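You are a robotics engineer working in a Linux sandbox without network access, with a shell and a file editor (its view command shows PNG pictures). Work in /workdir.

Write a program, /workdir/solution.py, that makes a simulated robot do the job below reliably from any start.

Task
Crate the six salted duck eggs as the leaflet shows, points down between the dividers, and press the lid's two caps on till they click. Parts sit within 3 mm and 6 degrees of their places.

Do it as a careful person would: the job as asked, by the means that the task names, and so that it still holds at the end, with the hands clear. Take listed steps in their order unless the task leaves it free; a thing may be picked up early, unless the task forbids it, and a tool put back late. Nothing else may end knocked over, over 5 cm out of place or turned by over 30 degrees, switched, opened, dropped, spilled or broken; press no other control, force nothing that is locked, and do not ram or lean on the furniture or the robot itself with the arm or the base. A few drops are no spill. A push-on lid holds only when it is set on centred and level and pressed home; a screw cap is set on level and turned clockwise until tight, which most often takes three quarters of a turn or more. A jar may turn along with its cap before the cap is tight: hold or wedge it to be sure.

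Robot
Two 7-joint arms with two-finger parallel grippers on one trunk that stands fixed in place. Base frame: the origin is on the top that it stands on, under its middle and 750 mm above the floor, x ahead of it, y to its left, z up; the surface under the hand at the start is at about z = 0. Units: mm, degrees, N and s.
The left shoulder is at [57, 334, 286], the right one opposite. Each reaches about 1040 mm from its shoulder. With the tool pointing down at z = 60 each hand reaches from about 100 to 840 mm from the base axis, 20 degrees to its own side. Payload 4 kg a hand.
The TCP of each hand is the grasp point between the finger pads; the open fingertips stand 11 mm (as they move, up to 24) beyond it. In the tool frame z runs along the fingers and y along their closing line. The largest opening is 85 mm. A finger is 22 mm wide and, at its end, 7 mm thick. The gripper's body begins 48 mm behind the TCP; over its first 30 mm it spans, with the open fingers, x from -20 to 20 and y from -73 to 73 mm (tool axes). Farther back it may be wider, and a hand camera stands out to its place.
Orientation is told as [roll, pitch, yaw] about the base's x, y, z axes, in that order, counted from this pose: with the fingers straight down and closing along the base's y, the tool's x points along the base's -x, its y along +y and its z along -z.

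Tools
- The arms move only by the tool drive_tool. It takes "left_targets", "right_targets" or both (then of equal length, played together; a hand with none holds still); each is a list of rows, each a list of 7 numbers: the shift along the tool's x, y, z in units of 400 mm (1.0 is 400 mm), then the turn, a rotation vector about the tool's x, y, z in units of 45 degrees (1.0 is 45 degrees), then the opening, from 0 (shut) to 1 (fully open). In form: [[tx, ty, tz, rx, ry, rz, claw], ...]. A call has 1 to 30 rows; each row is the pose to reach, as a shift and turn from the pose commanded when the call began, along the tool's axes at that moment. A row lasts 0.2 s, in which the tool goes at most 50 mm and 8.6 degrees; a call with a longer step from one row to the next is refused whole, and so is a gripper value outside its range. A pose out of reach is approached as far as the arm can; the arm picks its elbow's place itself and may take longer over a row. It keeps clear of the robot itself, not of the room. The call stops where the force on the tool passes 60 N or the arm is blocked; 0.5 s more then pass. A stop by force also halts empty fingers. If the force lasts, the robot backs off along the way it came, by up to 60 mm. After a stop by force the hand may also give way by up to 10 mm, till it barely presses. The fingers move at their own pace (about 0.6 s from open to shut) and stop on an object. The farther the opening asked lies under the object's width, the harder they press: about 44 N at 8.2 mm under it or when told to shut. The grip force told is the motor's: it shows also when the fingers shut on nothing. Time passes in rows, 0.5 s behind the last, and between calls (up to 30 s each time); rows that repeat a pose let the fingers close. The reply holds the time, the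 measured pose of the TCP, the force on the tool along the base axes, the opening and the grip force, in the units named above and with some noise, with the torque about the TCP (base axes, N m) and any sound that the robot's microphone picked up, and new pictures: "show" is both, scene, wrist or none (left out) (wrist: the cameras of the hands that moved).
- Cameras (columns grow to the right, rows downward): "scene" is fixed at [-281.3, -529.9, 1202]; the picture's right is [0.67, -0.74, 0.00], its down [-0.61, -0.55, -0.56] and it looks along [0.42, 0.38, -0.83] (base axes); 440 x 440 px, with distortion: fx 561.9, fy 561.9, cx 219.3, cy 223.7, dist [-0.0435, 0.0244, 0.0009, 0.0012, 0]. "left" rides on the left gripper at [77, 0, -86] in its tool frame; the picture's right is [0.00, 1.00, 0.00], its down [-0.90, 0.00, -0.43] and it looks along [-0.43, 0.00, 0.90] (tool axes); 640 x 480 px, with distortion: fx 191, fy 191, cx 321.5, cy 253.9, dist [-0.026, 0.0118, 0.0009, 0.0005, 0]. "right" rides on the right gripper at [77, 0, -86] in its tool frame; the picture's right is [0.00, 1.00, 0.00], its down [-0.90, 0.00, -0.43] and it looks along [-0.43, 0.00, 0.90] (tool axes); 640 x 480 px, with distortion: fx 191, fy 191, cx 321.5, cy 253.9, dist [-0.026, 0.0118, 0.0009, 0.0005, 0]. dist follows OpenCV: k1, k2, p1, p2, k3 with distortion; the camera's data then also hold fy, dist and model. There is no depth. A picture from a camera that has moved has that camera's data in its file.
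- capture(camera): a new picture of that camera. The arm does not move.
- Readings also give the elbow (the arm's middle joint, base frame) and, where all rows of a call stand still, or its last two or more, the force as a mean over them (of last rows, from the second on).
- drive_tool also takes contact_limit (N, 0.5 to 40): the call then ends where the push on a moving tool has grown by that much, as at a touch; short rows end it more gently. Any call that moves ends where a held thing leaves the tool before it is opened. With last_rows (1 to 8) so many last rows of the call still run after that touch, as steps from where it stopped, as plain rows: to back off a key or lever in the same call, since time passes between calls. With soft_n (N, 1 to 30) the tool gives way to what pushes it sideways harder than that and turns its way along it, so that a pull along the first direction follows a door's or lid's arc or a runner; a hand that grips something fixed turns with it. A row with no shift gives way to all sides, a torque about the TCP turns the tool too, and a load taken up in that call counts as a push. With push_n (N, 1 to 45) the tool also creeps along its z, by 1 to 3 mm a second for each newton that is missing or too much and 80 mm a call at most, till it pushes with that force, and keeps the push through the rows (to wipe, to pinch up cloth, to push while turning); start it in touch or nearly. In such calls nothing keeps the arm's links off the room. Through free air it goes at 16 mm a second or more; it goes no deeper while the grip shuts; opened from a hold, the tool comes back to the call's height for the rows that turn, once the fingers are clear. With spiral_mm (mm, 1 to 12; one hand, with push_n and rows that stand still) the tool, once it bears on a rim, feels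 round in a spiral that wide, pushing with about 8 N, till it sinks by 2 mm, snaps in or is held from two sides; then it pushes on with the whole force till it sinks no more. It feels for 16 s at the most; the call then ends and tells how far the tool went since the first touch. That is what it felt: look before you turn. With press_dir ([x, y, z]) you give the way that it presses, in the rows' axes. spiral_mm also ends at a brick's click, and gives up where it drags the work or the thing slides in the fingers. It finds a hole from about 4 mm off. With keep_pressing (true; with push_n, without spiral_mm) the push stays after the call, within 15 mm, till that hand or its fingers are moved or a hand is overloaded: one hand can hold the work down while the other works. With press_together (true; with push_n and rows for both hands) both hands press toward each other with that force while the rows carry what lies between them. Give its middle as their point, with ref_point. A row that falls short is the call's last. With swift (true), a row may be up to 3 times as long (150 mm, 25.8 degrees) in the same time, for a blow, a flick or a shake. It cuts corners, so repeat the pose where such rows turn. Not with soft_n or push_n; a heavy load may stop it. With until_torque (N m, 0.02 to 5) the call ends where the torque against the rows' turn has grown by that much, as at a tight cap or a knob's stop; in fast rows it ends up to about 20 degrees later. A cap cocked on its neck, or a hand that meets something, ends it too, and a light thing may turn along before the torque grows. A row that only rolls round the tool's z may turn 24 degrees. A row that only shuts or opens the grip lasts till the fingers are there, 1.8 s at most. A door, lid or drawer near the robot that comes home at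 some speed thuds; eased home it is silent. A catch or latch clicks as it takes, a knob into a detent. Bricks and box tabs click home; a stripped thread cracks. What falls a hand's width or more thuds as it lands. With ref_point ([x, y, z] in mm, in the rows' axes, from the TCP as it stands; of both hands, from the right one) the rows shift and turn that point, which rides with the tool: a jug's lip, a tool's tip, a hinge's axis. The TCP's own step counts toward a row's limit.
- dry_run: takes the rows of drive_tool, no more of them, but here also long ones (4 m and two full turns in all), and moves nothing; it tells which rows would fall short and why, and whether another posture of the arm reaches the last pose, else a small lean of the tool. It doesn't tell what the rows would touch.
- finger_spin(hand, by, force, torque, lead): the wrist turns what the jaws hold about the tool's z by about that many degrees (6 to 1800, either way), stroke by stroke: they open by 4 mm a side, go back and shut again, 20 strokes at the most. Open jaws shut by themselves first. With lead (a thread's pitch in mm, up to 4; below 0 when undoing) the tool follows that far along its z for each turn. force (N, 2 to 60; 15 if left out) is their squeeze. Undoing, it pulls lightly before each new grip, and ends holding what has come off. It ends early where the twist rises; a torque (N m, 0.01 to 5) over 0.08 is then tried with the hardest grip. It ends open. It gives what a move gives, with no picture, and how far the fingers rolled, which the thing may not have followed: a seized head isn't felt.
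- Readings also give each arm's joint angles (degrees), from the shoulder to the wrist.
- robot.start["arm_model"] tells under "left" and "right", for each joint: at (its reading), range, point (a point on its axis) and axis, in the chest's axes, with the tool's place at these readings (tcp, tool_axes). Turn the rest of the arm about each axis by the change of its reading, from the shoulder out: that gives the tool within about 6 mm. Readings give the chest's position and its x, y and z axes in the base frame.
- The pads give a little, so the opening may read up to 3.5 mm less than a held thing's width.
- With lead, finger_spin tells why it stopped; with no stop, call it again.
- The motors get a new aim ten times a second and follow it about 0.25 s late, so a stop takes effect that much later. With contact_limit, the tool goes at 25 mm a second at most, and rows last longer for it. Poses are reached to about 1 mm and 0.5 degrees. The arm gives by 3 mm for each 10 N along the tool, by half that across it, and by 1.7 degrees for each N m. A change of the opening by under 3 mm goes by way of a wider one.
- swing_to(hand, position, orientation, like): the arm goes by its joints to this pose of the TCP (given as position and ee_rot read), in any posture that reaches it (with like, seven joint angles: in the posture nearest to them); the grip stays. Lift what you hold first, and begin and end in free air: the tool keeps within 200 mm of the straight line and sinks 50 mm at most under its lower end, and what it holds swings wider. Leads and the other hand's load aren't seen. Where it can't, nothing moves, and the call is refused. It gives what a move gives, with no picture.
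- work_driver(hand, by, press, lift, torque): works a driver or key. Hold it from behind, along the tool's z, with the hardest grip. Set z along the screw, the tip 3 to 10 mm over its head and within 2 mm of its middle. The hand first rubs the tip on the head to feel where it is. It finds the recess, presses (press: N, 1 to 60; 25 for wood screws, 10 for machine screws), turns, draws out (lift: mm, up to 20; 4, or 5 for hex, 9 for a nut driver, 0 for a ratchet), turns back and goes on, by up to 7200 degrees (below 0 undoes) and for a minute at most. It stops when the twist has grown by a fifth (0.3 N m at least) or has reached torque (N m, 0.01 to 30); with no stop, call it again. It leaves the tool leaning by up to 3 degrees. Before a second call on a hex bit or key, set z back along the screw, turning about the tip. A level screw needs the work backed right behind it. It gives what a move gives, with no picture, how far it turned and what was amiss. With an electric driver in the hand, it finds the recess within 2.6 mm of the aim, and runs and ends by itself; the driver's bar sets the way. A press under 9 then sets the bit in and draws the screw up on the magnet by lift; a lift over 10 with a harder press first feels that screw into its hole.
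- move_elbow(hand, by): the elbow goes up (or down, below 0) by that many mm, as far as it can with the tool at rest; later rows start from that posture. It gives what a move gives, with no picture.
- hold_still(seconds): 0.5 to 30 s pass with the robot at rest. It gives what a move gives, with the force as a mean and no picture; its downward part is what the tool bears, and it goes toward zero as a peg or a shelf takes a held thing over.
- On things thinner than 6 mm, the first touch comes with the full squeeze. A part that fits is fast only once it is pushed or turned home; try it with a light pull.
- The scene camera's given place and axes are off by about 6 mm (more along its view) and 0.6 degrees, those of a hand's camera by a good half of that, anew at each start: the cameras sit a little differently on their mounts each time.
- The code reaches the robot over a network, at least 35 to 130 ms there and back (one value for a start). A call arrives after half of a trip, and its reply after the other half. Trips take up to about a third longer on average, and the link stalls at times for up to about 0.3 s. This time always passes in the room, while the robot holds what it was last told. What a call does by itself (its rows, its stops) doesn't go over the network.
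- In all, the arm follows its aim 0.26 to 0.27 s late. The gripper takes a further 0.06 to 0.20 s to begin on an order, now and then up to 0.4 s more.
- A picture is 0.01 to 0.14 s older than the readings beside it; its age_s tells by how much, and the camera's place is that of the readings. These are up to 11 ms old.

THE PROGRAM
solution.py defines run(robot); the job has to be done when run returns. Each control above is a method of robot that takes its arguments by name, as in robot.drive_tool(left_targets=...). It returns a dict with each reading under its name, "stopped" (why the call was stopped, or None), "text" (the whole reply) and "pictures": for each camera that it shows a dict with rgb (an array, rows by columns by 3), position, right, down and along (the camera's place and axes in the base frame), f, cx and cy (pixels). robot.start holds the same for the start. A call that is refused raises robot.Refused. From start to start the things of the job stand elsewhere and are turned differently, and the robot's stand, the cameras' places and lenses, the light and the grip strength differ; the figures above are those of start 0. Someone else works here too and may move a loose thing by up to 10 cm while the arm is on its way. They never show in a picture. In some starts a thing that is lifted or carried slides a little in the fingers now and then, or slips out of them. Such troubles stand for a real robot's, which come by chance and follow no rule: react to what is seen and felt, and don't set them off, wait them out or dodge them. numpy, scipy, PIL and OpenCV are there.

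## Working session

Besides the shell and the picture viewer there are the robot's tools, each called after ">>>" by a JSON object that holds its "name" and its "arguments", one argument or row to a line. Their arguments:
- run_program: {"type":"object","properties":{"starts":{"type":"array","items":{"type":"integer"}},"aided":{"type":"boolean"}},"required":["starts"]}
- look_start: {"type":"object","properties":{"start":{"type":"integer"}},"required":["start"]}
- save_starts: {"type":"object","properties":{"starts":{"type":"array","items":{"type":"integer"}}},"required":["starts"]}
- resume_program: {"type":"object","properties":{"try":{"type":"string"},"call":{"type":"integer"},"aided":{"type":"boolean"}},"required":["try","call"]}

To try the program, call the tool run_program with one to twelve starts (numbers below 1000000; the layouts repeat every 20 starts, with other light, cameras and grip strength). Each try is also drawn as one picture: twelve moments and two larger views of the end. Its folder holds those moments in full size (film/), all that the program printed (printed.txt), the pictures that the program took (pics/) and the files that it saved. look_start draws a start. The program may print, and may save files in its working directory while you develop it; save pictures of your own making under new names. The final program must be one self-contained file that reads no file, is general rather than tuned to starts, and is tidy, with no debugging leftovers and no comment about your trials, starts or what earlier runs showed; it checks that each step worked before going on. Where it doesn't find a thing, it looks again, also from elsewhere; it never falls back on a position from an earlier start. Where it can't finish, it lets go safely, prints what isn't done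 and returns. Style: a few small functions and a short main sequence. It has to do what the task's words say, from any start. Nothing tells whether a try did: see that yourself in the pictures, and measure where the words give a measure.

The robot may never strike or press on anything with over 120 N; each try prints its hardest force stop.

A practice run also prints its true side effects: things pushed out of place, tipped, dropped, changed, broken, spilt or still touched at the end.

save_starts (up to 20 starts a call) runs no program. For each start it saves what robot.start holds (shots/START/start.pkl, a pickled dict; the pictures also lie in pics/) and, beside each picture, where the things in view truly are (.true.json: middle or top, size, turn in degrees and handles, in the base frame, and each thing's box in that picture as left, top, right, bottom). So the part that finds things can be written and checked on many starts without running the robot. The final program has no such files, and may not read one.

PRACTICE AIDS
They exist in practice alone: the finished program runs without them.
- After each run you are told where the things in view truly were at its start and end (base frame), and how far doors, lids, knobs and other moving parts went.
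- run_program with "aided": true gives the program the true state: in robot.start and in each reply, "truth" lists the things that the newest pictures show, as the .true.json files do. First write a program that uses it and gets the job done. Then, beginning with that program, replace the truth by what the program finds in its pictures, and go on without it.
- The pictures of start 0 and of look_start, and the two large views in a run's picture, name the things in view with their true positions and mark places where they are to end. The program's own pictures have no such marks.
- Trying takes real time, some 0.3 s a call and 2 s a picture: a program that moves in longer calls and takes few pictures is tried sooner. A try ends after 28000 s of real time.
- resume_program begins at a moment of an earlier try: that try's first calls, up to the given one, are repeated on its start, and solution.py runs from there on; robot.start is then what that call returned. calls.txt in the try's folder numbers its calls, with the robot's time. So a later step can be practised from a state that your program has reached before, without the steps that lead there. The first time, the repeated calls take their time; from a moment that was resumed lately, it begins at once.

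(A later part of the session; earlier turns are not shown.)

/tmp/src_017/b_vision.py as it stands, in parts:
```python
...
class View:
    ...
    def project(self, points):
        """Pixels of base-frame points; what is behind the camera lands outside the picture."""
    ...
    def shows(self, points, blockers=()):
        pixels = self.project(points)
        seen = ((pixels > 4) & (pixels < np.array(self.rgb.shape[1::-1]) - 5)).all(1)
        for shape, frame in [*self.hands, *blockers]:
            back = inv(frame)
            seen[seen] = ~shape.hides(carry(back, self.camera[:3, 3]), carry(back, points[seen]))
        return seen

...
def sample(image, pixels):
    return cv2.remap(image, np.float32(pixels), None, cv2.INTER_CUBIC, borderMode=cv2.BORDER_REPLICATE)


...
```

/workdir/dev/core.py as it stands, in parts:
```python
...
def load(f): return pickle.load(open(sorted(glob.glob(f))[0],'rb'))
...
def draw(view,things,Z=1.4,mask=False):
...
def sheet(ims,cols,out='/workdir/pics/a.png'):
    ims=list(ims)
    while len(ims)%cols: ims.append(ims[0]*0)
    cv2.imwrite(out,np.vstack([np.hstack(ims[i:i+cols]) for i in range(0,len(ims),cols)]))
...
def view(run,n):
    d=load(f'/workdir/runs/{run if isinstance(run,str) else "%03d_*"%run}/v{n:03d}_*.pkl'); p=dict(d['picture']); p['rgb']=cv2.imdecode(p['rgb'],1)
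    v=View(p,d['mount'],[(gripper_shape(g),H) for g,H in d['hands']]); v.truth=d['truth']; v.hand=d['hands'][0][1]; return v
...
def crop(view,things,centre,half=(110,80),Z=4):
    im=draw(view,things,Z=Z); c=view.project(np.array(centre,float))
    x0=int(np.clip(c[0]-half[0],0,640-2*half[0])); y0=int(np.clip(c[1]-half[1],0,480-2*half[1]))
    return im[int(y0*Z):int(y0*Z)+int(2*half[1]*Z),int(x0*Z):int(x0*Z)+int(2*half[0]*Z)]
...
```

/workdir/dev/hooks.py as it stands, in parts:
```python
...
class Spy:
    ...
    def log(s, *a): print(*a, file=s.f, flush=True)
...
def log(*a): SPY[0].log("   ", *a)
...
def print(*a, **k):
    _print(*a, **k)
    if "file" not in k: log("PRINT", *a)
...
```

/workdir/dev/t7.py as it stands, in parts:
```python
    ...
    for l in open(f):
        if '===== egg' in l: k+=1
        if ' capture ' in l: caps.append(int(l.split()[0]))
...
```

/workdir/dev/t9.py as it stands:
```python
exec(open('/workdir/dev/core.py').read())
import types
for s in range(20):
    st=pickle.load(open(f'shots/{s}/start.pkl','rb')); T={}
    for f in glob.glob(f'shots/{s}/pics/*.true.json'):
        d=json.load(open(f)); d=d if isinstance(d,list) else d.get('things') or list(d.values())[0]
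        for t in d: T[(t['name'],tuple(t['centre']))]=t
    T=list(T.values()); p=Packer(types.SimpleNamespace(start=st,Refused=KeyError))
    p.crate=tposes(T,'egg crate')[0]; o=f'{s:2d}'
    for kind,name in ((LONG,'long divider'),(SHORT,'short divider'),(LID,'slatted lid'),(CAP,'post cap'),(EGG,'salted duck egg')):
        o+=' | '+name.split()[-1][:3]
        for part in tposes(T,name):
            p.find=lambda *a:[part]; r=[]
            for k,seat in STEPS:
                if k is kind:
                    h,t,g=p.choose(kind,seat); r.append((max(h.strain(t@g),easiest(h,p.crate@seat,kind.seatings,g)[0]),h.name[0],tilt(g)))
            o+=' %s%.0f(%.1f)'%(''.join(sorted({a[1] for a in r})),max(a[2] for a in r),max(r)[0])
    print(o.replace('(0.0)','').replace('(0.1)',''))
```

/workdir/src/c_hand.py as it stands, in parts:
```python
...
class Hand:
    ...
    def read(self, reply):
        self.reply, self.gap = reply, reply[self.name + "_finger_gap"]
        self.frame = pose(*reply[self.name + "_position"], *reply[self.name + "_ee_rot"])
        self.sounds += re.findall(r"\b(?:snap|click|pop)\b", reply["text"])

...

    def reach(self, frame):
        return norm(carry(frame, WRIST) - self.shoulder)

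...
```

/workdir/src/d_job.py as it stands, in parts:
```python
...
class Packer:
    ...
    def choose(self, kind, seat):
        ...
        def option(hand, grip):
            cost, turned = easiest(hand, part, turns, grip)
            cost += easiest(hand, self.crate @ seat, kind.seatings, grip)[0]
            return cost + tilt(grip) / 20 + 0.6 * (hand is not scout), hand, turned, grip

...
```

```bash
cd /workdir && sed -i 's/0.6 \* (hand is not scout)/(hand is not scout)/' src/d_job.py && python3 - <<'E'
f='/workdir/src/c_hand.py'; s=open(f).read()
s=s.replace('''    def reach(self, frame):''','''    def clicked(self):
        return self.sounds[-1:] in (["snap"], ["click"])

    def reach(self, frame):''',1); open(f,'w').write(s)
E
dev/B; python3 dev/t9.py; cat > dev/t8.py <<'E'
exec(open('/workdir/dev/core.py').read())
ims=[]
for run in ('017_start5','017_start11'):
    L=open(f'runs/{run}/log.txt').read(); L=L[L.index('===== egg'):]; n=int(re.search(r'(\d+) capture left',L).group(1)); ims.append(draw(view(run,n),[],Z=1.1))
sheet(ims,2)
E
python3 dev/t8.py
```

```text
 0 | div l0 | div l0 r40(1.8) | lid r0 | cap l5 r10(0.5) | egg lr20(1.4) l20(1.5) l5(0.4) l5(0.5) l0 l0
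 1 | div l0 | div l0 lr30(1.0) | lid r0 | cap r10(0.6) r0(0.2) | egg l10(0.7) lr10(0.5) l0 l0 l0 l0
 2 | div r5(0.6) | div l0 l5 | lid r0 | cap r5(0.6) r0 | egg r5 lr10(0.5) l0 l0 l0 l0
 3 | div r0(0.2) | div r0(0.6) l0 | lid r0 | cap l0 r5(0.5) | egg l10(0.3) l15(0.9) l0 l0 l0 l0
 4 | div l0 | div l0 r35(0.6) | lid r0 | cap r15(0.6) r5(0.4) | egg l15(0.6) r0 l0 l0 l0 l0
 5 | div r0(0.2) | div r0(0.9) l0(0.5) | lid r0 | cap lr15(0.9) r10(0.3) | egg lr25(1.5) lr20(0.8) l10(0.7) l10(0.7) l10(0.7) l10(0.7)
 6 | div l0(1.2) | div r30(1.0) | lid r0 | cap r20(1.0) r10(0.7) | egg l20(1.7) lr20(1.0) l5(0.5) l5(0.4) l0 l0
 7 | div r5(0.6) | div l0 l5 | lid r0 | cap r10(0.3) r0 | egg r5 l10(0.3) l0 l0 l0 l0
 8 | div l0 | div l0 r40(0.7) | lid r0 | cap l10 r5(0.5) | egg l15(0.5) lr10(0.5) l0 l0 l0 l0
 9 | div l0 | div l0 r30(1.3) | lid r0 | cap r15(0.7) r5(0.3) | egg l15(0.6) r0 l0 l0 l0 l0
10 | div l0 | div r20(1.0) r40(2.2) | lid r0 | cap r25(1.0) r15(0.7) | egg l20(1.5) r0(0.4) l5(0.4) l5(0.3) l0 l0
11 | div l0 | div l0 r35(1.2) | lid r0 | cap l0(0.2) r10(0.5) | egg lr20(1.6) lr20(1.3) l10(0.4) l5(0.4) l0(0.4) l0(0.4)
12 | div l5 | div l0 r15(0.5) | lid r0 | cap r5(0.4) r0 | egg r0 l0(0.2) l0 l0 l0 l0
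13 | div l0 | div l0 r40(1.3) | lid r0 | cap r25(1.2) r15(0.6) | egg lr25(1.7) lr30(1.5) l10(0.4) l5(0.4) l0(0.5) l0(0.5)
14 | div l5 | div r30(1.1) r20(1.1) | lid r0 | cap r15(0.7) r0(0.2) | egg l20(1.0) r0 l5(0.4) l0 l0 l0
15 | div l0 | div l0 r35(0.6) | lid r0 | cap r15(0.5) r5(0.3) | egg l10(0.5) r0 l0 l0 l0 l0
16 | div l0 | div l0 r35(0.9) | lid r0 | cap r15(0.6) r5(0.3) | egg r5 l10(0.4) l0 l0 l0 l0
17 | div r0 | div r0(0.8) l0(0.8) | lid r0 | cap l0 l0 | egg lr25(1.1) lr20(1.1) l10(0.7) l10(0.8) l10(0.7) l10(0.7)
18 | div l0 | div l0 l10 | lid r0 | cap r10(0.4) r0 | egg l15(0.8) r0 l0 l0 l0 l0
19 | div r5(0.6) | div l0 l5 | lid r0 | cap r10(0.3) r0 | egg lr15(0.5) lr10(0.4) l0 l0 l0 l0
```

View /workdir/pics/a.png

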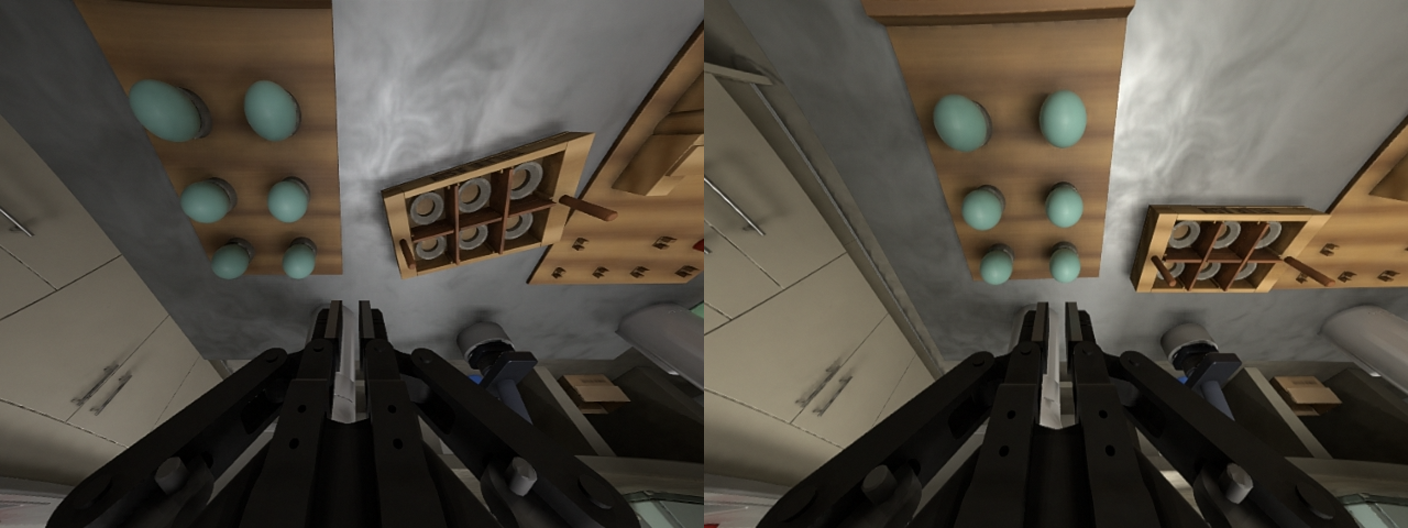

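```bash
cd /workdir && cat > dev/t8.py <<'E'
exec(open('/workdir/dev/core.py').read())
ims=[]
for run in ('017_start5','017_start11','016_start12'):
    L=open(f'runs/{run}/log.txt').read(); ns=[int(n) for n in re.findall(r'(\d+) capture left',L)]
    V=[view(run,n) for n in ns]
    V=[v for v in V if v.camera[2,3]>150][:14]
    X,Z=np.meshgrid(np.arange(-100,700,4.),np.arange(300,-300,-4.))
    best=[]
    for y in range(450,1500,20):
        P=np.dstack([X,0*X+y,Z]); I=[];M=[]
        for v in V:
            g=v.rgb.mean(2); g=g/cv2.GaussianBlur(g,(0,0),6)-1
            c=v.camera[:3,3]; t=c[2]/np.maximum(c[2]-Z,1e-3); offtable=(c[1]+t*(y-c[1])>{'5':660,'11':560,'12':460}[run[9:]])
            m=v.shows(P.reshape(-1,3)).reshape(X.shape)&offtable; I.append(sample(g,v.project(P))*m); M.append(m)
        I=np.array(I); best.append((((I.sum(0)**2).sum()-(I**2).sum())/((I**2).sum(0)*np.maximum(np.sum(M,0)-1,0)).sum(),y))
    print(run,[(round(a,2),y) for a,y in sorted(best)[::-1][:4]])
    y=max(best)[1]; P=np.dstack([X,0*X+y,Z]); v=max(V,key=lambda v:v.shows(P.reshape(-1,3)).sum())
    ims.append(cv2.resize(np.uint8(np.clip(sample(v.rgb,v.project(P))*v.shows(P.reshape(-1,3)).reshape(X.shape)[...,None],0,255))[:,:,::-1],None,fx=2.5,fy=2.5))
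sheet(ims,3)
for f in sorted(glob.glob('runs/01[67]*/log.txt')):
    J=np.radians([eval(re.search(r' j (\[[^]]*\])',l).group(1)) for l in open(f) if re.match(r'\d+ drive l',l)][1:])
    y=330-421*np.sin(J[:,1])*np.sin(J[:,0]); print(f[5:16],int(y.max()),int(286+421*np.cos(J[y.argmax(),1])),end='; ')
print(); print([int(pickle.load(open(f'shots/{s}/start.pkl','rb'))['left_elbow'][1]) for s in range(20)])
E
python3 dev/t8.py
```

```text
017_start5 [(np.float64(0.84), 1390), (np.float64(0.8), 1470), (np.float64(0.8), 1450), (np.float64(0.77), 1490)]
017_start11 [(np.float64(0.96), 1490), (np.float64(0.95), 1470), (np.float64(0.94), 1450), (np.float64(0.91), 1430)]
016_start12 [(np.float64(0.76), 1390), (np.float64(0.76), 1410), (np.float64(0.76), 1450), (np.float64(0.76), 1430)]
016_start10 368 701; 016_start11 357 703; 016_start12 360 704; 016_start4/ 371 664; 016_start5/ 394 670; 016_start7/ 367 701; 017_start1/ 368 670; 017_start11 604 593; 017_start14 299 700; 017_start3/ 399 670; 017_start5/ 545 646; 017_start7/ 381 699; 
[468, 334, 322, 202, 278, 566, 348, 324, 307, 302, 353, 475, 292, 392, 279, 328, 326, 253, 351, 301]
```

View /workdir/pics/a.png

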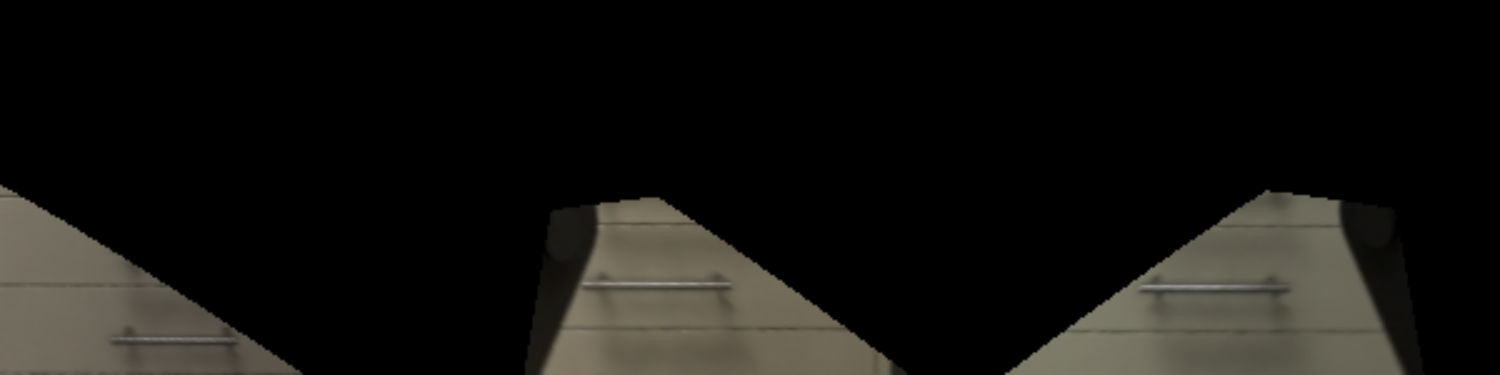

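```bash
cd /workdir && python3 -c "
import cv2,numpy as np
cv2.imwrite('pics/a.png',np.hstack([cv2.imread(f'shots/{s}/pics/000_scene.png') for s in (12,14,5)]))"; cat > dev/t8.py <<'E'
exec(open('/workdir/dev/core.py').read())
for run in ('017_start5','017_start11','016_start12'):
    L=open(f'runs/{run}/log.txt').read(); ns=[int(n) for n in re.findall(r'(\d+) capture left',L)]
    a=view(run,ns[0]); b=view(run,int(re.search(r'(\d+) capture left',L[L.index('===== egg'):]).group(1)))
    X,Z=np.meshgrid(np.arange(-300,900,4.),np.arange(300,-750,-4.)); best=[]
    for y in range(450,2000,10):
        P=np.dstack([X,0*X+y,Z]); I=[]; M=True
        for v in (a,b):
            g=v.rgb.mean(2); g=g/cv2.GaussianBlur(g,(0,0),4)-1
            c=v.camera[:3,3]; t=c[2]/np.maximum(c[2]-Z,1e-3)
            M=M&v.shows(P.reshape(-1,3)).reshape(X.shape)&(c[1]+t*(y-c[1])>{'5':720,'11':650,'12':550}[run[9:]]); I.append(sample(g,v.project(P)))
        if M.sum()>500: best.append((round(float(np.corrcoef(I[0][M],I[1][M])[0,1]),2),y))
    print(run,a.camera[:3,3],b.camera[:3,3],sorted(best)[::-1][:4])
E
python3 dev/t8.py
```

```text
017_start5 [392.3  37.7 299.7] [393.8  286.8  300.16] [(0.38, 990), (0.36, 1000), (0.35, 980), (0.32, 1370)]
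017_start11 [395.1  37.7 296.7] [391.75 290.15 299.19] [(0.82, 1320), (0.82, 1310), (0.77, 1300), (0.75, 1330)]
016_start12 [393.9  40.8 301.1] [395.06 287.08 298.31] [(0.89, 1230), (0.87, 1240), (0.86, 1220), (0.79, 1250)]
```

View /workdir/pics/a.png

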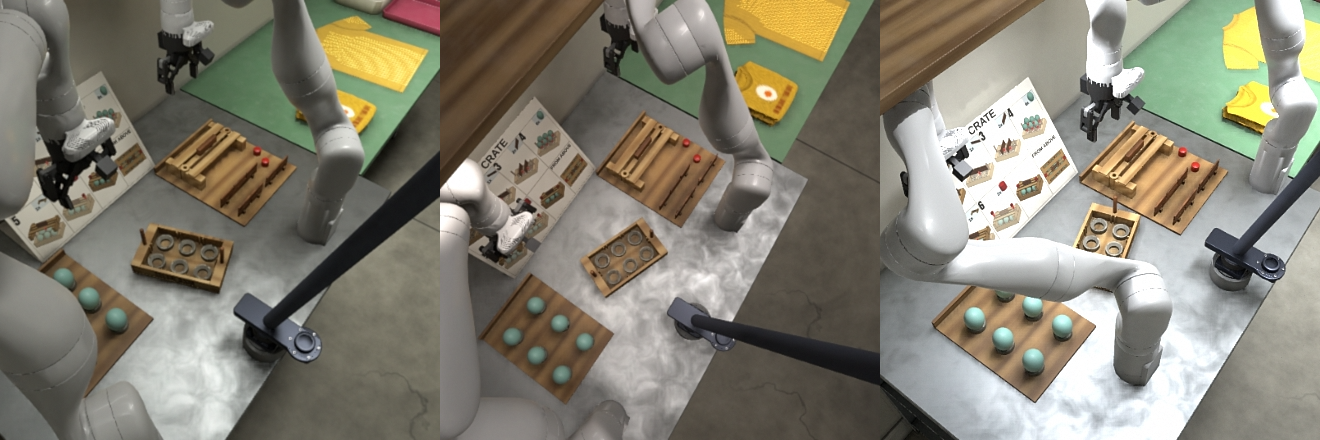

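>>> {"name": "run_program", "arguments": {
  "starts": [14,3,5,6,10,13],
  "aided": true
}}

```text
start 14: the program ran to its end; ended at 652 s after 375 calls; force stops 0; side effects: none; picture: runs/020_start14/film.png
truly, at the start (base frame, mm): egg crate middle [261.0, -53.0, 51.0], turned -112.0 degrees; salted duck egg middle [225.0, 300.0, 40.0], turned -92.0 degrees; salted duck egg middle [221.0, 200.0, 40.0], turned -92.0 degrees; salted duck egg middle [310.0, 297.0, 40.0], turned -92.0 degrees; salted duck egg middle [306.0, 197.0, 40.0], turned -92.0 degrees; salted duck egg middle [395.0, 294.0, 40.0], turned -92.0 degrees; salted duck egg middle [391.0, 194.0, 40.0], turned -92.0 degrees; long divider middle [250.0, -320.0, 29.0], turned -92.0 degrees; short divider middle [195.0, -292.0, 29.0], turned -2.0 degrees; short divider middle [192.0, -424.0, 29.0], turned -2.0 degrees; slatted lid middle [393.0, -364.0, 43.0], turned -92.0 degrees; post cap middle [241.0, -444.0, 18.0], turned -92.0 degrees; post cap middle [299.0, -475.0, 18.0], turned -93.0 degrees; egg crate leaflet middle [596.0, -41.0, 133.0], turned -90.0 degrees; egg board middle [323.0, 246.0, 15.0], turned -92.0 degrees; crate parts board middle [324.0, -362.0, 15.0], turned -92.0 degrees
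truly, at the end (base frame, mm): egg crate middle [261.0, -53.0, 51.0], turned -113.0 degrees; salted duck egg middle [212.0, -95.0, 44.0], turned -12.0 degrees; salted duck egg middle [266.0, -118.0, 43.0], turned -143.0 degrees; salted duck egg middle [288.0, -64.0, 43.0], turned -22.0 degrees; salted duck egg middle [234.0, -41.0, 44.0], turned -132.0 degrees; salted duck egg middle [257.0, 12.0, 44.0], turned -73.0 degrees; salted duck egg middle [311.0, -11.0, 44.0], turned -131.0 degrees; long divider middle [261.0, -53.0, 30.0], turned -113.0 degrees; short divider middle [249.0, -80.0, 30.0], turned 67.0 degrees; short divider middle [272.0, -26.0, 30.0], turned 68.0 degrees; slatted lid middle [261.0, -53.0, 76.0], turned 67.0 degrees; post cap middle [299.0, 38.0, 98.0], turned 125.0 degrees; post cap middle [224.0, -143.0, 98.0], turned -14.0 degrees; crate parts board middle [324.0, -362.0, 15.0], turned -92.0 degrees; egg board middle [323.0, 246.0, 15.0], turned -92.0 degrees; egg crate leaflet middle [596.0, -41.0, 133.0], turned -90.0 degrees
The crate is packed and both caps have clicked.

start 3: the program ran to its end; ended at 699 s after 392 calls; force stops 0; side effects: none; picture: runs/020_start3/film.png
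truly, at the start (base frame, mm): egg crate middle [349.0, 114.0, 51.0], turned -125.0 degrees; salted duck egg middle [275.0, 437.0, 40.0], turned -92.0 degrees; salted duck egg middle [270.0, 338.0, 40.0], turned -92.0 degrees; salted duck egg middle [360.0, 434.0, 40.0], turned -92.0 degrees; salted duck egg middle [355.0, 334.0, 40.0], turned -92.0 degrees; salted duck egg middle [444.0, 430.0, 40.0], turned -92.0 degrees; salted duck egg middle [440.0, 330.0, 40.0], turned -92.0 degrees; long divider middle [288.0, -173.0, 29.0], turned -96.0 degrees; short divider middle [236.0, -142.0, 29.0], turned -6.0 degrees; short divider middle [223.0, -273.0, 29.0], turned -6.0 degrees; slatted lid middle [430.0, -216.0, 43.0], turned -91.0 degrees; post cap middle [270.0, -297.0, 18.0], turned -96.0 degrees; post cap middle [313.0, -327.0, 18.0], turned -96.0 degrees; egg board middle [372.0, 383.0, 15.0], turned -92.0 degrees; egg crate leaflet middle [646.0, 109.0, 133.0], turned -90.0 degrees; crate parts board middle [358.0, -221.0, 15.0], turned -96.0 degrees
truly, at the end (base frame, mm): egg crate middle [347.0, 113.0, 51.0], turned -125.0 degrees; salted duck egg middle [371.0, 96.0, 43.0], turned -62.0 degrees; salted duck egg middle [323.0, 130.0, 43.0], turned -65.0 degrees; salted duck egg middle [405.0, 144.0, 43.0], turned 175.0 degrees; salted duck egg middle [356.0, 177.0, 44.0], turned -86.0 degrees; salted duck egg middle [338.0, 49.0, 43.0], turned -95.0 degrees; salted duck egg middle [290.0, 82.0, 44.0], turned -173.0 degrees; long divider middle [347.0, 113.0, 30.0], turned -125.0 degrees; short divider middle [331.0, 89.0, 30.0], turned -125.0 degrees; short divider middle [364.0, 137.0, 30.0], turned 55.0 degrees; slatted lid middle [347.0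, 113.0, 76.0], turned -125.0 degrees; post cap middle [291.0, 33.0, 98.0], turned -70.0 degrees; post cap middle [403.0, 193.0, 98.0], turned -160.0 degrees; egg board middle [372.0, 383.0, 15.0], turned -93.0 degrees; crate parts board middle [358.0, -221.0, 15.0], turned -96.0 degrees; egg crate leaflet middle [646.0, 109.0, 133.0], turned -90.0 degrees
Trying again: the short divider is not in the fingers
The crate is packed and both caps have clicked.

start 5: the program ran to its end; ended at 702 s after 405 calls; force stops 0; side effects: none; picture: runs/020_start5/film.png
truly, at the start (base frame, mm): egg crate middle [291.0, 125.0, 51.0], turned -73.0 degrees; salted duck egg middle [230.0, 465.0, 40.0], turned -90.0 degrees; salted duck egg middle [230.0, 365.0, 40.0], turned -90.0 degrees; salted duck egg middle [315.0, 465.0, 40.0], turned -90.0 degrees; salted duck egg middle [315.0, 365.0, 40.0], turned -90.0 degrees; salted duck egg middle [400.0, 465.0, 40.0], turned -90.0 degrees; salted duck egg middle [400.0, 365.0, 40.0], turned -90.0 degrees; long divider middle [243.0, -123.0, 29.0], turned -89.0 degrees; short divider middle [188.0, -97.0, 29.0], turned 1.0 degrees; short divider middle [190.0, -229.0, 29.0], turned 1.0 degrees; slatted lid middle [389.0, -160.0, 43.0], turned -89.0 degrees; post cap middle [240.0, -248.0, 18.0], turned -89.0 degrees; post cap middle [299.0, -278.0, 18.0], turned -156.0 degrees; crate parts board middle [319.0, -161.0, 15.0], turned -89.0 degrees; egg crate leaflet middle [595.0, 159.0, 133.0], turned -90.0 degrees; egg board middle [330.0, 415.0, 15.0], turned -90.0 degrees
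truly, at the end (base frame, mm): egg crate middle [292.0, 127.0, 51.0], turned -73.0 degrees; salted duck egg middle [320.0, 136.0, 44.0], turned 64.0 degrees; salted duck egg middle [264.0, 119.0, 44.0], turned -57.0 degrees; salted duck egg middle [303.0, 192.0, 44.0], turned -153.0 degrees; salted duck egg middle [338.0, 81.0, 44.0], turned -92.0 degrees; salted duck egg middle [281.0, 63.0, 43.0], turned -132.0 degrees; salted duck egg middle [246.0, 174.0, 44.0], turned -28.0 degrees; long divider middle [292.0, 128.0, 30.0], turned -73.0 degrees; short divider middle [301.0, 99.0, 30.0], turned 107.0 degrees; short divider middle [283.0, 155.0, 30.0], turned 107.0 degrees; slatted lid middle [292.0, 128.0, 76.0], turned -73.0 degrees; post cap middle [263.0, 221.0, 98.0], turned 169.0 degrees; post cap middle [321.0, 34.0, 98.0], turned 119.0 degrees; egg board middle [330.0, 416.0, 15.0], turned -90.0 degrees; crate parts board middle [319.0, -161.0, 15.0], turned -89.0 degrees; egg crate leaflet middle [595.0, 159.0, 133.0], turned -90.0 degrees
The crate is packed and both caps have clicked.

start 6: the program ran to its end; ended at 709 s after 408 calls; force stops 0; side effects: none; picture: runs/020_start6/film.png
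truly, at the start (base frame, mm): egg crate middle [294.0, 33.0, 51.0], turned -98.0 degrees; salted duck egg middle [219.0, 358.0, 40.0], turned -92.0 degrees; salted duck egg middle [216.0, 258.0, 40.0], turned -92.0 degrees; salted duck egg middle [304.0, 355.0, 40.0], turned -92.0 degrees; salted duck egg middle [301.0, 255.0, 40.0], turned -92.0 degrees; salted duck egg middle [389.0, 352.0, 40.0], turned -92.0 degrees; salted duck egg middle [386.0, 252.0, 40.0], turned -92.0 degrees; long divider middle [221.0, -272.0, 29.0], turned -87.0 degrees; short divider middle [171.0, -381.0, 29.0], turned 3.0 degrees; slatted lid middle [368.0, -305.0, 43.0], turned -87.0 degrees; post cap middle [222.0, -397.0, 18.0], turned -87.0 degrees; post cap middle [268.0, -420.0, 18.0], turned -87.0 degrees; egg crate leaflet middle [596.0, 9.0, 133.0], turned -90.0 degrees; crate parts board middle [298.0, -308.0, 15.0], turned -87.0 degrees; egg board middle [318.0, 304.0, 15.0], turned -92.0 degrees
truly, at the end (base frame, mm): egg crate middle [291.0, 40.0, 51.0], turned -97.0 degrees; salted duck egg middle [255.0, -14.0, 44.0], turned 65.0 degrees; salted duck egg middle [321.0, 36.0, 43.0], turned 22.0 degrees; salted duck egg middle [313.0, -22.0, 43.0], turned -8.0 degrees; salted duck egg middle [262.0, 43.0, 43.0], turned 113.0 degrees; salted duck egg middle [328.0, 93.0, 43.0], turned -157.0 degrees; salted duck egg middle [270.0, 101.0, 43.0], turned -37.0 degrees; long divider middle [291.0, 40.0, 30.0], turned -98.0 degrees; short divider middle [295.0, 68.0, 30.0], turned 83.0 degrees; short divider middle [288.0, 11.0, 30.0], turned -97.0 degrees; slatted lid middle [292.0, 39.0, 76.0], turned -97.0 degrees; post cap middle [279.0, -58.0, 98.0], turned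 82.0 degrees; post cap middle [304.0, 137.0, 98.0], turned 144.0 degrees; egg board middle [317.0, 304.0, 15.0], turned -92.0 degrees; crate parts board middle [298.0, -308.0, 15.0], turned -87.0 degrees; egg crate leaflet middle [596.0, 9.0, 133.0], turned -90.0 degrees
The crate is packed and both caps have clicked.

start 10: the program ran to its end; ended at 719 s after 398 calls; force stops 0; side effects: none; picture: runs/020_start10/film.png
truly, at the start (base frame, mm): egg crate middle [269.0, 26.0, 51.0], turned 9.0 degrees; salted duck egg middle [225.0, 358.0, 40.0], turned -92.0 degrees; salted duck egg middle [221.0, 258.0, 40.0], turned -92.0 degrees; salted duck egg middle [310.0, 355.0, 40.0], turned -92.0 degrees; salted duck egg middle [306.0, 255.0, 40.0], turned -92.0 degrees; salted duck egg middle [395.0, 352.0, 40.0], turned -92.0 degrees; salted duck egg middle [391.0, 252.0, 40.0], turned -92.0 degrees; long divider middle [230.0, -265.0, 29.0], turned -98.0 degrees; short divider middle [178.0, -232.0, 29.0], turned -8.0 degrees; short divider middle [161.0, -362.0, 29.0], turned -8.0 degrees; slatted lid middle [368.0, -324.0, 43.0], turned -98.0 degrees; post cap middle [208.0, -388.0, 18.0], turned -98.0 degrees; post cap middle [249.0, -419.0, 18.0], turned -98.0 degrees; egg crate leaflet middle [596.0, 3.0, 133.0], turned -91.0 degrees; egg board middle [323.0, 304.0, 15.0], turned -92.0 degrees; crate parts board middle [299.0, -314.0, 15.0], turned -98.0 degrees
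truly, at the end (base frame, mm): egg crate middle [268.0, 26.0, 51.0], turned 8.0 degrees; salted duck egg middle [215.0, -11.0, 43.0], turned 7.0 degrees; salted duck egg middle [207.0, 47.0, 43.0], turned -112.0 degrees; salted duck egg middle [273.0, -3.0, 43.0], turned 8.0 degrees; salted duck egg middle [330.0, 5.0, 43.0], turned 38.0 degrees; salted duck egg middle [321.0, 64.0, 44.0], turned -137.0 degrees; salted duck egg middle [264.0, 55.0, 43.0], turned 158.0 degrees; long divider middle [269.0, 26.0, 30.0], turned 8.0 degrees; short divider middle [297.0, 30.0, 30.0], turned -172.0 degrees; short divider middle [240.0, 22.0, 30.0], turned 8.0 degrees; slatted lid middle [268.0, 26.0, 76.0], turned -172.0 degrees; post cap middle [171.0, 12.0, 98.0], turned -180.0 degrees; post cap middle [365.0, 40.0, 98.0], turned -149.0 degrees; egg board middle [323.0, 303.0, 15.0], turned -92.0 degrees; crate parts board middle [294.0, -316.0, 15.0], turned -98.0 degrees; egg crate leaflet middle [596.0, 3.0, 133.0], turned -91.0 degrees
Trying again: the short divider did not go home
Trying again: it found no way there; nothing moved
The crate is packed and both caps have clicked.

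start 13: the program ran to its end; ended at 800 s after 435 calls; force stops 0; side effects: none; picture: runs/020_start13/film.png
truly, at the start (base frame, mm): egg crate middle [270.0, 79.0, 51.0], turned -84.0 degrees; salted duck egg middle [213.0, 390.0, 40.0], turned -85.0 degrees; salted duck egg middle [221.0, 291.0, 40.0], turned -85.0 degrees; salted duck egg middle [298.0, 397.0, 40.0], turned -85.0 degrees; salted duck egg middle [306.0, 297.0, 40.0], turned -85.0 degrees; salted duck egg middle [383.0, 404.0, 40.0], turned -85.0 degrees; salted duck egg middle [390.0, 304.0, 40.0], turned -85.0 degrees; long divider middle [227.0, -221.0, 29.0], turned -88.0 degrees; short divider middle [171.0, -198.0, 29.0], turned 2.0 degrees; short divider middle [176.0, -329.0, 29.0], turned 2.0 degrees; slatted lid middle [374.0, -256.0, 43.0], turned -88.0 degrees; post cap middle [208.0, -353.0, 18.0], turned 60.0 degrees; post cap middle [273.0, -370.0, 18.0], turned -88.0 degrees; egg crate leaflet middle [596.0, 59.0, 133.0], turned -90.0 degrees; egg board middle [317.0, 348.0, 15.0], turned -86.0 degrees; crate parts board middle [304.0, -259.0, 15.0], turned -88.0 degrees
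truly, at the end (base frame, mm): egg crate middle [270.0, 79.0, 51.0], turned -85.0 degrees; salted duck egg middle [240.0, 76.0, 44.0], turned 177.0 degrees; salted duck egg middle [304.0, 24.0, 44.0], turned -64.0 degrees; salted duck egg middle [299.0, 82.0, 43.0], turned 94.0 degrees; salted duck egg middle [235.0, 134.0, 44.0], turned 89.0 degrees; salted duck egg middle [294.0, 139.0, 43.0], turned -146.0 degrees; salted duck egg middle [245.0, 18.0, 43.0], turned -117.0 degrees; long divider middle [269.0, 79.0, 30.0], turned -85.0 degrees; short divider middle [267.0, 107.0, 30.0], turned 95.0 degrees; short divider middle [272.0, 50.0, 30.0], turned -85.0 degrees; slatted lid middle [270.0, 78.0, 76.0], turned -85.0 degrees; post cap middle [208.0, -353.0, 18.0], turned 60.0 degrees; post cap middle [261.0, 176.0, 98.0], turned -142.0 degrees; egg board middle [317.0, 348.0, 15.0], turned -86.0 degrees; crate parts board middle [303.0, -259.0, 15.0], turned -88.0 degrees; egg crate leaflet middle [596.0, 59.0, 133.0], turned -90.0 degrees
Trying again: the fingers met something by the cap
Trying again: the fingers met something by the cap
Trying again: the fingers met something by the cap
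Trying again: the fingers met something by the cap
Trying again: the fingers met something by the cap
Stopped: the fingers met something by the cap. Not done: cap
```

```bash
cd /workdir && dev/S 20
```

```text
020_start10 | j1 79 j4 138 j7 173 sw1 | j1 176 j4 145 j7 176 sw4 | tilts 9.6/9 2.4/1 6.6/7 1.0/0 0.8/1 6.1/5 0.6/1 1.3/1 2.1/1 | low l0:0.2 r20:0.7 !r40:43.0 r40:1.3 l0:3.9 l5:0.5 l5:4.2 l4:-0.1 l0:3.2 l5:4.2 l3:0.1 r0:5.5 l20:0.6 r0:-0.1 r16:-0.2 r26:-0.5
   101 drive r 208.2 {'contact_limit': 8} [247.2, -12.4, 95.6] [-0.7, 43.8, -81.5]  g 4.0 23.6 j [175, -40, 145, 145, 66, -23, 11] right : row 2 (row 2: joint 1, 4 at its end ; short by 3.0 mm and 1.0 degrees)
   @102 Trying again: the short divider did not go home
   REFUSED swing_to it found no way there; nothing moved
   @104 Trying again: it found no way there; nothing moved
   114 drive r 237.8  [246.9, -12.2, 101.5] [0.3, 43.6, -80.8]  g 4.0 23.7 j [176, -38, 146, 145, 68, -24, 9] right : row 1 (row 1: joint 1, 4 at its end ; short by 6.0 mm and 0.0 degrees)
   FINAL 1/0 1/0 0/0 0/1 1/0 1/0 0/1 1/0 1/1 0/0 0/0 0/0
020_start13 | j1 58 j4 143 j7 175 sw1 | j1 117 j4 140 j7 175 sw3 | tilts 13.6/10 3.7/3 0.9/1 14.8/13 3.1/1 1.1/2 9.8/9 4.7/3 2.1/2 4.9/4 3.4/3 3.3/1 | low l1:-0.4 l1:0.5 r40:1.3 l10:4.6 l6:-0.6 l2:1.0 l0:4.7 l6:-0.2 l20:3.8 l5:4.9 l5:0.5 l2:0.3 l0:4.1 l2:0.3 l20:2.0 r0:0.6 r14:-0.2
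   @402 Trying again: the fingers met something by the cap
   @408 Trying again: the fingers met something by the cap
   @414 Trying again: the fingers met something by the cap
   @420 Trying again: the fingers met something by the cap
   @427 Trying again: the fingers met something by the cap
   @434 Stopped: the fingers met something by the cap. Not done: cap
   FINAL 1/0 1/0 1/0 1/2 1/1 1/2 1/2 1/3 1/1 1/0 1/0 195/0
020_start14 | j1 86 j4 139 j7 169 sw3 | j1 89 j4 140 j7 173 sw1 | tilts 2.2/2 3.7/4 0.8/1 6.9/6 2.1/2 8.0/7 1.2/1 1.4/1 2.0/0 | low l5:0.6 r20:1.3 r30:2.5 l0:5.2 l0:5.1 l2:-0.1 l0:6.3 l3:1.3 l5:3.6 l4:-0.6 l20:2.3 r0:4.5 r0:-0.2 r15:-1.2 r1:-6.1
   FINAL 0/0 0/0 1/0 1/3 1/1 1/2 1/1 1/1 1/0 0/0 1/0 1/0
020_start3 | j1 68 j4 138 j7 153 sw1 | j1 66 j4 137 j7 151 sw1 | tilts 0.7/0 4.6/5 1.2/1 1.6/1 7.3/6 2.0/1 9.1/8 1.9/1 1.8/1 | low r0:1.3 l0:-0.5 r2:1.3 l0:5.5 l0:5.3 l2:0.0 r5:3.5 l5:4.9 l4:-0.5 l0:2.7 l5:0.0 l0:3.8 r0:0.1 r10:-0.6 l2:-4.7
   87 drive r 195.9  [236.3, -123.7, 93.5] [0.1, -0.2, 84.3]  g 0.0 17.7 j [43, 18, -6, 135, 4, 26, -149] stopped in row 5 (right hand): the held thing left the tool
   @88 Trying again: the short divider is not in the fingers
   FINAL 0/0 0/0 1/0 1/1 1/0 0/0 0/2 1/1 0/0 0/0 0/0 0/0
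020_start5 | j1 67 j4 141 j7 154 sw1 | j1 85 j4 139 j7 164 sw3 | tilts 1.1/1 11.0/9 3.0/3 1.3/2 7.8/7 3.6/2 0.6/2 4.9/4 4.1/3 2.2/1 2.4/2 | low r0:0.2 l0:0.3 r1:0.3 l10:0.6 l0:6.5 l6:0.4 r10:0.7 l10:6.6 l4:0.8 l2:-0.3 l0:4.4 l2:0.7 l2:-0.4 l5:1.4 r0:0.2 r13:-1.1 r9:-0.8
   FINAL 1/0 1/0 1/1 1/1 1/3 1/2 1/2 0/0 1/2 1/0 0/0 1/0
020_start6 | j1 72 j4 140 j7 159 sw1 | j1 105 j4 142 j7 175 sw1 | tilts 4.5/3 1.9/2 15.3/13 1.6/1 16.3/14 1.3/1 1.5/1 4.5/4 2.5/0 5.0/4 1.9/2 | low l0:0.2 r25:0.9 r30:0.9 l0:3.9 l2:0.0 l0:5.4 l6:0.7 l5:7.0 l6:-0.6 l20:1.2 l20:3.8 l3:-0.1 l5:3.1 l3:-0.0 r0:0.2 r9:-0.2 r21:-0.5
   FINAL 0/0 1/1 1/0 1/0 1/0 1/0 1/1 1/1 1/1 1/0 1/0 1/0
```

```bash
cd /workdir && grep -h -E "contact_limit': (25|32|40)|heard" runs/020_*/log.txt | sed -E 's/ j \[[^]]*\]//' | cut -c1-190; echo; J='s/zzzz//' W=210 X='score 0.[0-4]' dev/L 020_start10 86 120
```

```text
363 drive r 655.8 {'contact_limit': 25} [362.7, 35.6, 115.2] [0.0, 16.8, -127.1] F [0.9, -1.2, 0.2] g 22.8 27.4 heard: snap stopped in row 18 (right hand): TOUCH
389 drive r 702.3 {'contact_limit': 25} [164.2, 9.0, 113.7] [-0.4, 26.3, -157.5] F [-0.3, -1.3, 1.3] g 22.7 26.5 heard: snap stopped in row 14 (right hand): TOUCH
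389 drive r 667.1 {'contact_limit': 25} [259.7, 173.2, 114.5] [0.0, 14.1, -114.7] F [-2.1, -5.5, 21.3] g 22.3 31.0 heard: snap
343 drive r 602.6 {'contact_limit': 25} [296.7, 35.3, 113.1] [0.2, 15.1, -127.4] F [-1.5, -0.2, -3.5] g 22.3 33.0 heard: snap stopped in row 19 (right hand): TOUCH
368 drive r 641.9 {'contact_limit': 25} [224.0, -142.8, 111.0] [-0.1, -0.9, -127.9] F [0.0, -0.4, -0.2] g 22.4 32.6 heard: snap stopped in row 19 (right hand): TOUCH
359 drive r 641.2 {'contact_limit': 25} [402.8, 192.3, 114.5] [0.0, 10.6, -125.1] F [-2.8, -8.0, 19.9] g 22.7 21.8 heard: snap
385 drive l 689.6 {'contact_limit': 25} [292.4, 31.2, 110.6] [-0.2, -1.5, 130.4] F [0.8, 5.6, 21.8] g 22.2 21.2 heard: snap
370 drive r 642.1 {'contact_limit': 25} [261.2, 216.4, 116.0] [-0.2, 14.1, -117.6] F [-3.0, -8.9, 20.6] g 22.7 44.3 heard: snap
397 drive r 690.2 {'contact_limit': 25} [319.6, 31.8, 116.3] [0.0, 9.5, -133.1] F [-1.3, -0.9, -0.3] g 22.7 43.8 heard: snap stopped in row 18 (right hand): TOUCH
375 drive r 649.5 {'contact_limit': 25} [302.8, 134.0, 113.9] [0.2, 9.0, -112.6] F [-0.8, -0.3, -0.2] g 22.3 34.9 heard: snap stopped in row 19 (right hand): TOUCH
401 drive r 698.6 {'contact_limit': 25} [271.9, -58.6, 115.0] [0.1, 21.1, -172.6] F [-1.3, -0.6, 0.6] g 22.3 35.0 heard: snap stopped in row 14 (right hand): TOUCH

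    fit 1 [220 129  73] [ 368.1 -323.5    8.     0.     0.   -97.7] d [-1.5  0.4  0.   0.   0.  -0.2] score 0.78
87 drive r 181.8  [154.9, -394.8, 159.8] [0.2, 40.4, -96.9] F [-0.1, -0.3, 0.1] g 24.0 0.0 j [56, -32, 120, 137, 4, 59, 139]
88 drive r 184.8 cl6 [159.1, -396.0, 105.8] [-0.1, 40.3, -97.0] F [0.1, 0.4, 1.1] g 24.0 0.1 j [65, -41, 129, 139, 12, 48, 133]
    fit 1 [111   4  35] [ 161.1 -361.4   29.     0.     0.   -97.6] d [-0.  -0.3  0.   0.   0.  -0.5] score 0.69
90 drive r 187.7 cl4 [156.7, -394.6, 54.7] [0.1, 39.9, -97.2] F [-0.5, -0.6, -1.1] g 24.0 0.1 j [71, -49, 138, 141, 20, 37, 130]
    fit 1 [111   4  35] [ 161.3 -361.8   29.     0.     0.   -97.5] d [0.3 0.2 0.  0.  0.  0.1] score 0.70
92 drive r 189.2  [156.6, -394.6, 54.9] [0.1, 39.9, -97.7] F [-1.2, 0.1, 0.9] g 4.0 23.7 j [70, -49, 138, 141, 20, 37, 130]
93 drive r 190.8  [156.8, -394.9, 94.8] [0.2, 39.8, -97.7] F [0.1, -0.5, 0.8] g 4.0 24.1 j [65, -43, 131, 140, 14, 45, 133]
      TRUE short divider (161.0, -363.0, 69.0) 0 -8.0 
94 drive r 194.8  [246.4, -11.6, 174.6] [-0.1, 44.0, -81.2] F [0.5, -0.1, 0.7] g 4.0 23.8 j [150, -37, 106, 142, -39, 6, 104]
      TRUE short divider (241.0, 22.0, 151.0) 4 9.0 
95 drive r 202.2 cl6 [246.2, -12.4, 102.3] [-0.3, 43.4, -81.3] F [0.4, 0.5, 0.3] g 4.0 24.4 j [175, -38, 145, 145, 69, -23, 7]
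      TRUE short divider (241.0, 21.0, 79.0) 3 9.0 
96 drive l 205.0  [352.6, 150.2, 176.5] [-0.2, -0.3, 115.0] F [0.8, -0.4, 0.8] g 10.1 0.1 j [42, 14, 13, 116, -4, 49, 38]
97 drive l 206.0  [352.1, 91.9, 136.7] [-0.2, -0.3, 115.2] F [-0.3, -0.8, 0.1] g 10.1 0.1 j [47, 22, 10, 114, -5, 43, 31]
    fit 2 [220 130 101] [ 269.4   25.5    0.     0.     0.  -171.2] d [-0.1 -0.   0.   0.   0.  -0.1] score 0.83
    fit 2 [111   4  35] [240.8  21.6  79.4  -0.2   3.3 -81.1] d [ 0.2 -0.   1.   0.  -0.2 -0. ] score 0.63
    held right [ -9.3  -0.  -40.2   0.  -40.1  -0. ]
100 drive r 207.3  [246.8, -12.8, 97.1] [-0.7, 43.8, -81.5] F [0.0, -0.3, -0.4] g 4.0 24.5 j [175, -39, 145, 145, 66, -23, 10]
      TRUE short divider (241.0, 21.0, 73.0) 4 9.0 
101 drive r 208.2 cl8 [247.2, -12.4, 95.6] [-0.7, 43.8, -81.5] F [-0.2, -0.5, 0.1] g 4.0 23.6 j [175, -40, 145, 145, 66, -23, 11] right hand out of reach, approached as far as the arm can: row 2 (row 2: joint 1
      TRUE short divider (242.0, 21.0, 72.0) 4 9.0 
    lowered !r40:43.0
102 drive r 209.2  [247.6, -12.1, 101.8] [-0.6, 43.7, -81.5] F [0.5, 0.3, 0.4] g 4.0 24.3 j [172, -39, 141, 144, 66, -21, 10]
      TRUE short divider (242.0, 22.0, 78.0) 4 9.0 
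    PRINT Trying again: the short divider did not go home
103 drive l 212.3  [381.3, 332.1, 199.7] [0.3, 0.0, 180.0] F [0.8, 0.2, -0.1] g 10.1 0.0 j [28, 10, 33, 118, -7, 53, 9]
104 drive r 218.2  [382.8, -329.5, 201.3] [0.0, -0.1, -179.7] F [0.1, 0.0, 0.9] g 4.0 24.1 j [117, -29, 96, 118, 33, 62, -36]
      TRUE short divider (391.0, -329.0, 161.0) 40 -90.0 
REFUSED swing_to it found no way there; nothing moved
    PRINT Trying again: it found no way there; nothing moved
105 drive l 221.5  [302.2, 42.4, 231.3] [-0.2, -11.8, 179.9] F [-0.2, 0.4, 0.0] g 10.1 0.1 j [57, 20, 19, 98, -14, 72, -32]
      TRUE short divider (391.0, -329.0, 160.0) 40 -90.0 
    fit 1 [220 130 101] [ 269.2   25.6    0.     0.     0.  -171.2] d [ 0.7 -0.7  0.   0.   0.  -1.2] score 0.90
    fit 1 [220 130 101] [ 211.9   16.8    0.     0.     0.  -171.2] d [ 0.3 -1.9  0.   0.   0.  -1.2] score 0.53
107 drive l 224.6  [379.1, 330.8, 200.2] [0.3, -0.3, 179.9] F [0.6, 0.8, -0.8] g 10.1 0.0 j [28, 10, 34, 118, -7, 53, 9]
108 drive r 228.8  [244.5, -12.0, 175.4] [0.3, 43.7, -80.7] F [-0.2, 0.3, -0.2] g 4.0 24.1 j [148, -48, 94, 142, 71, 12, -8]
      TRUE short divider (239.0, 22.0, 151.0) 4 9.0 
109 drive r 232.6 cl6 [246.8, -12.2, 101.3] [0.3, 43.6, -80.8] F [0.1, -0.2, -1.5] g 4.0 24.1 j [176, -38, 146, 145, 68, -24, 9]
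110 drive l 235.5  [351.7, 151.5, 175.9] [-0.2, -0.3, 114.9] F [-0.6, 0.2, -0.7] g 10.1 0.0 j [41, 14, 12, 117, -3, 49, 37]
111 drive l 236.7  [351.2, 93.2, 135.7] [0.1, 0.1, 115.1] F [-0.2, -0.4, 0.1] g 10.1 0.1 j [47, 22, 11, 114, -6, 43, 33]
      TRUE short divider (242.0, 21.0, 78.0) 4 9.0 
    fit 2 [220 130 101] [ 269.2   25.6    0.     0.     0.  -171.2] d [0. 0. 0. 0. 0. 0.] score 0.86
    fit 2 [111   4  35] [241.5  21.9  78.6   0.2   3.5 -81. ] d [-0.1 -0.   0.   0.   0.  -0. ] score 0.60
    held right [ -9.3  -0.  -40.3   0.  -40.1  -0. ]
114 drive r 237.8  [246.9, -12.2, 101.5] [0.3, 43.6, -80.8] F [-0.1, 0.5, -0.4] g 4.0 23.7 j [176, -38, 146, 145, 68, -24, 9] right hand out of reach, approached as far as the arm can: row 1 (row 1: joint 1, 4 
115 drive r 242.4 cl8 [245.6, -11.3, 58.8] [-0.3, 40.0, -81.3] F [1.0, -1.3, -0.6] g 4.0 24.1 j [175, -48, 139, 145, 30, -19, 46]
      TRUE egg crate (269.0, 25.0, 51.0) 0 9.0 
      TRUE long divider (269.0, 25.0, 30.0) 0 9.0 
      TRUE short divider (240.0, 21.0, 33.0) 0 9.0 
116 drive r 243.2  [245.9, -11.9, 59.0] [-0.2, 40.1, -81.3] F [0.8, -0.4, -0.4] g 4.0 23.8 j [175, -48, 139, 145, 31, -18, 46]
      TRUE short divider (241.0, 20.0, 33.0) 0 9.0 
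117 drive r 245.2 cl8 [246.3, -12.2, 56.1] [-0.2, 40.0, -81.2] F [0.5, 0.3, 0.9] g 4.0 23.9 j [175, -49, 139, 145, 28, -19, 49] row 7 (right hand): TOUCH
      TRUE long divider (270.0, 25.0, 30.0) 0 9.0 
      TRUE short divider (241.0, 20.0, 30.0) 0 9.0 
    lowered r40:1.3
118 drive r 246.2  [247.4, -11.6, 56.0] [-0.2, 40.0, -81.2] F [-0.4, -0.2, 0.3] g 9.9 0.2 j [175, -49, 139, 144, 28, -18, 49]
119 drive r 247.2  [247.3, -12.2, 91.7] [-0.1, 39.9, -81.2] F [-0.6, -0.9, -0.3] g 9.9 0.0 j [169, -44, 129, 144, 28, -11, 44]
120 drive r 247.9  [247.0, -12.6, 111.5] [-0.1, 39.9, -81.3] F [0.8, -0.4, -0.2] g 9.9 0.1 j [164, -42, 123, 143, 27, -6, 42]
```

```bash
cd /workdir && X='score 0.[0-4]' dev/L 020_start13 398 403; cat > dev/t8.py <<'E'
exec(open('/workdir/dev/core.py').read())
sheet([crop(view('020_start13',401),[],(208,-353,18),half=(160,120),Z=2.5), crop(view('020_start13',398),[],(208,-353,18),half=(160,120),Z=2.5)],2)
E
python3 dev/t8.py
```

```text
398 drive l 679.2  [380.8, 330.7, 201.1] [-0.1, 0.1, 179.8] F [-0.3, 0.1, 0.8] g 10.3 0.0
399 drive r 684.2  [212.1, -356.7, 159.7] [0.1, 24.9, -44.8] F [0.2, -0.3, 0.0] g 43.1 0.0
400 drive r 688.1 cl6 [212.1, -358.4, 85.1] [-0.1, 24.9, -45.0] F [0.4, 0.4, -0.4] g 43.1 0.1
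    fit 1 [23 23 18] [ 207.7 -353.1   18.     0.     0.   -45. ] d [ 0.4 -0.   0.   0.   0.   0. ] score 0.92
402 drive r 691.6 cl4 [211.2, -357.7, 38.6] [-0.2, 24.9, -45.0] F [1.0, -0.1, 1.1] g 43.1 0.0 row 12 (right hand): TOUCH
    PRINT Trying again: the fingers met something by the cap
403 drive r 697.3  [301.9, -290.5, 230.9] [0.2, -12.2, 179.9] F [0.3, 0.5, -0.4] g 43.1 0.1Traceback (most recent call last):
  File "/workdir/dev/t8.py", line 2, in <module>
    sheet([crop(view('020_start13',401),[],(208,-353,18),half=(160,120),Z=2.5), crop(view('020_start13',398),[],(208,-353,18),half=(160,120),Z=2.5)],2)
                                                                                     ~~~~^^^^^^^^^^^^^^^^^^^
  File "<string>", line 22, in view
  File "<string>", line 3, in load
IndexError: list index out of range
```

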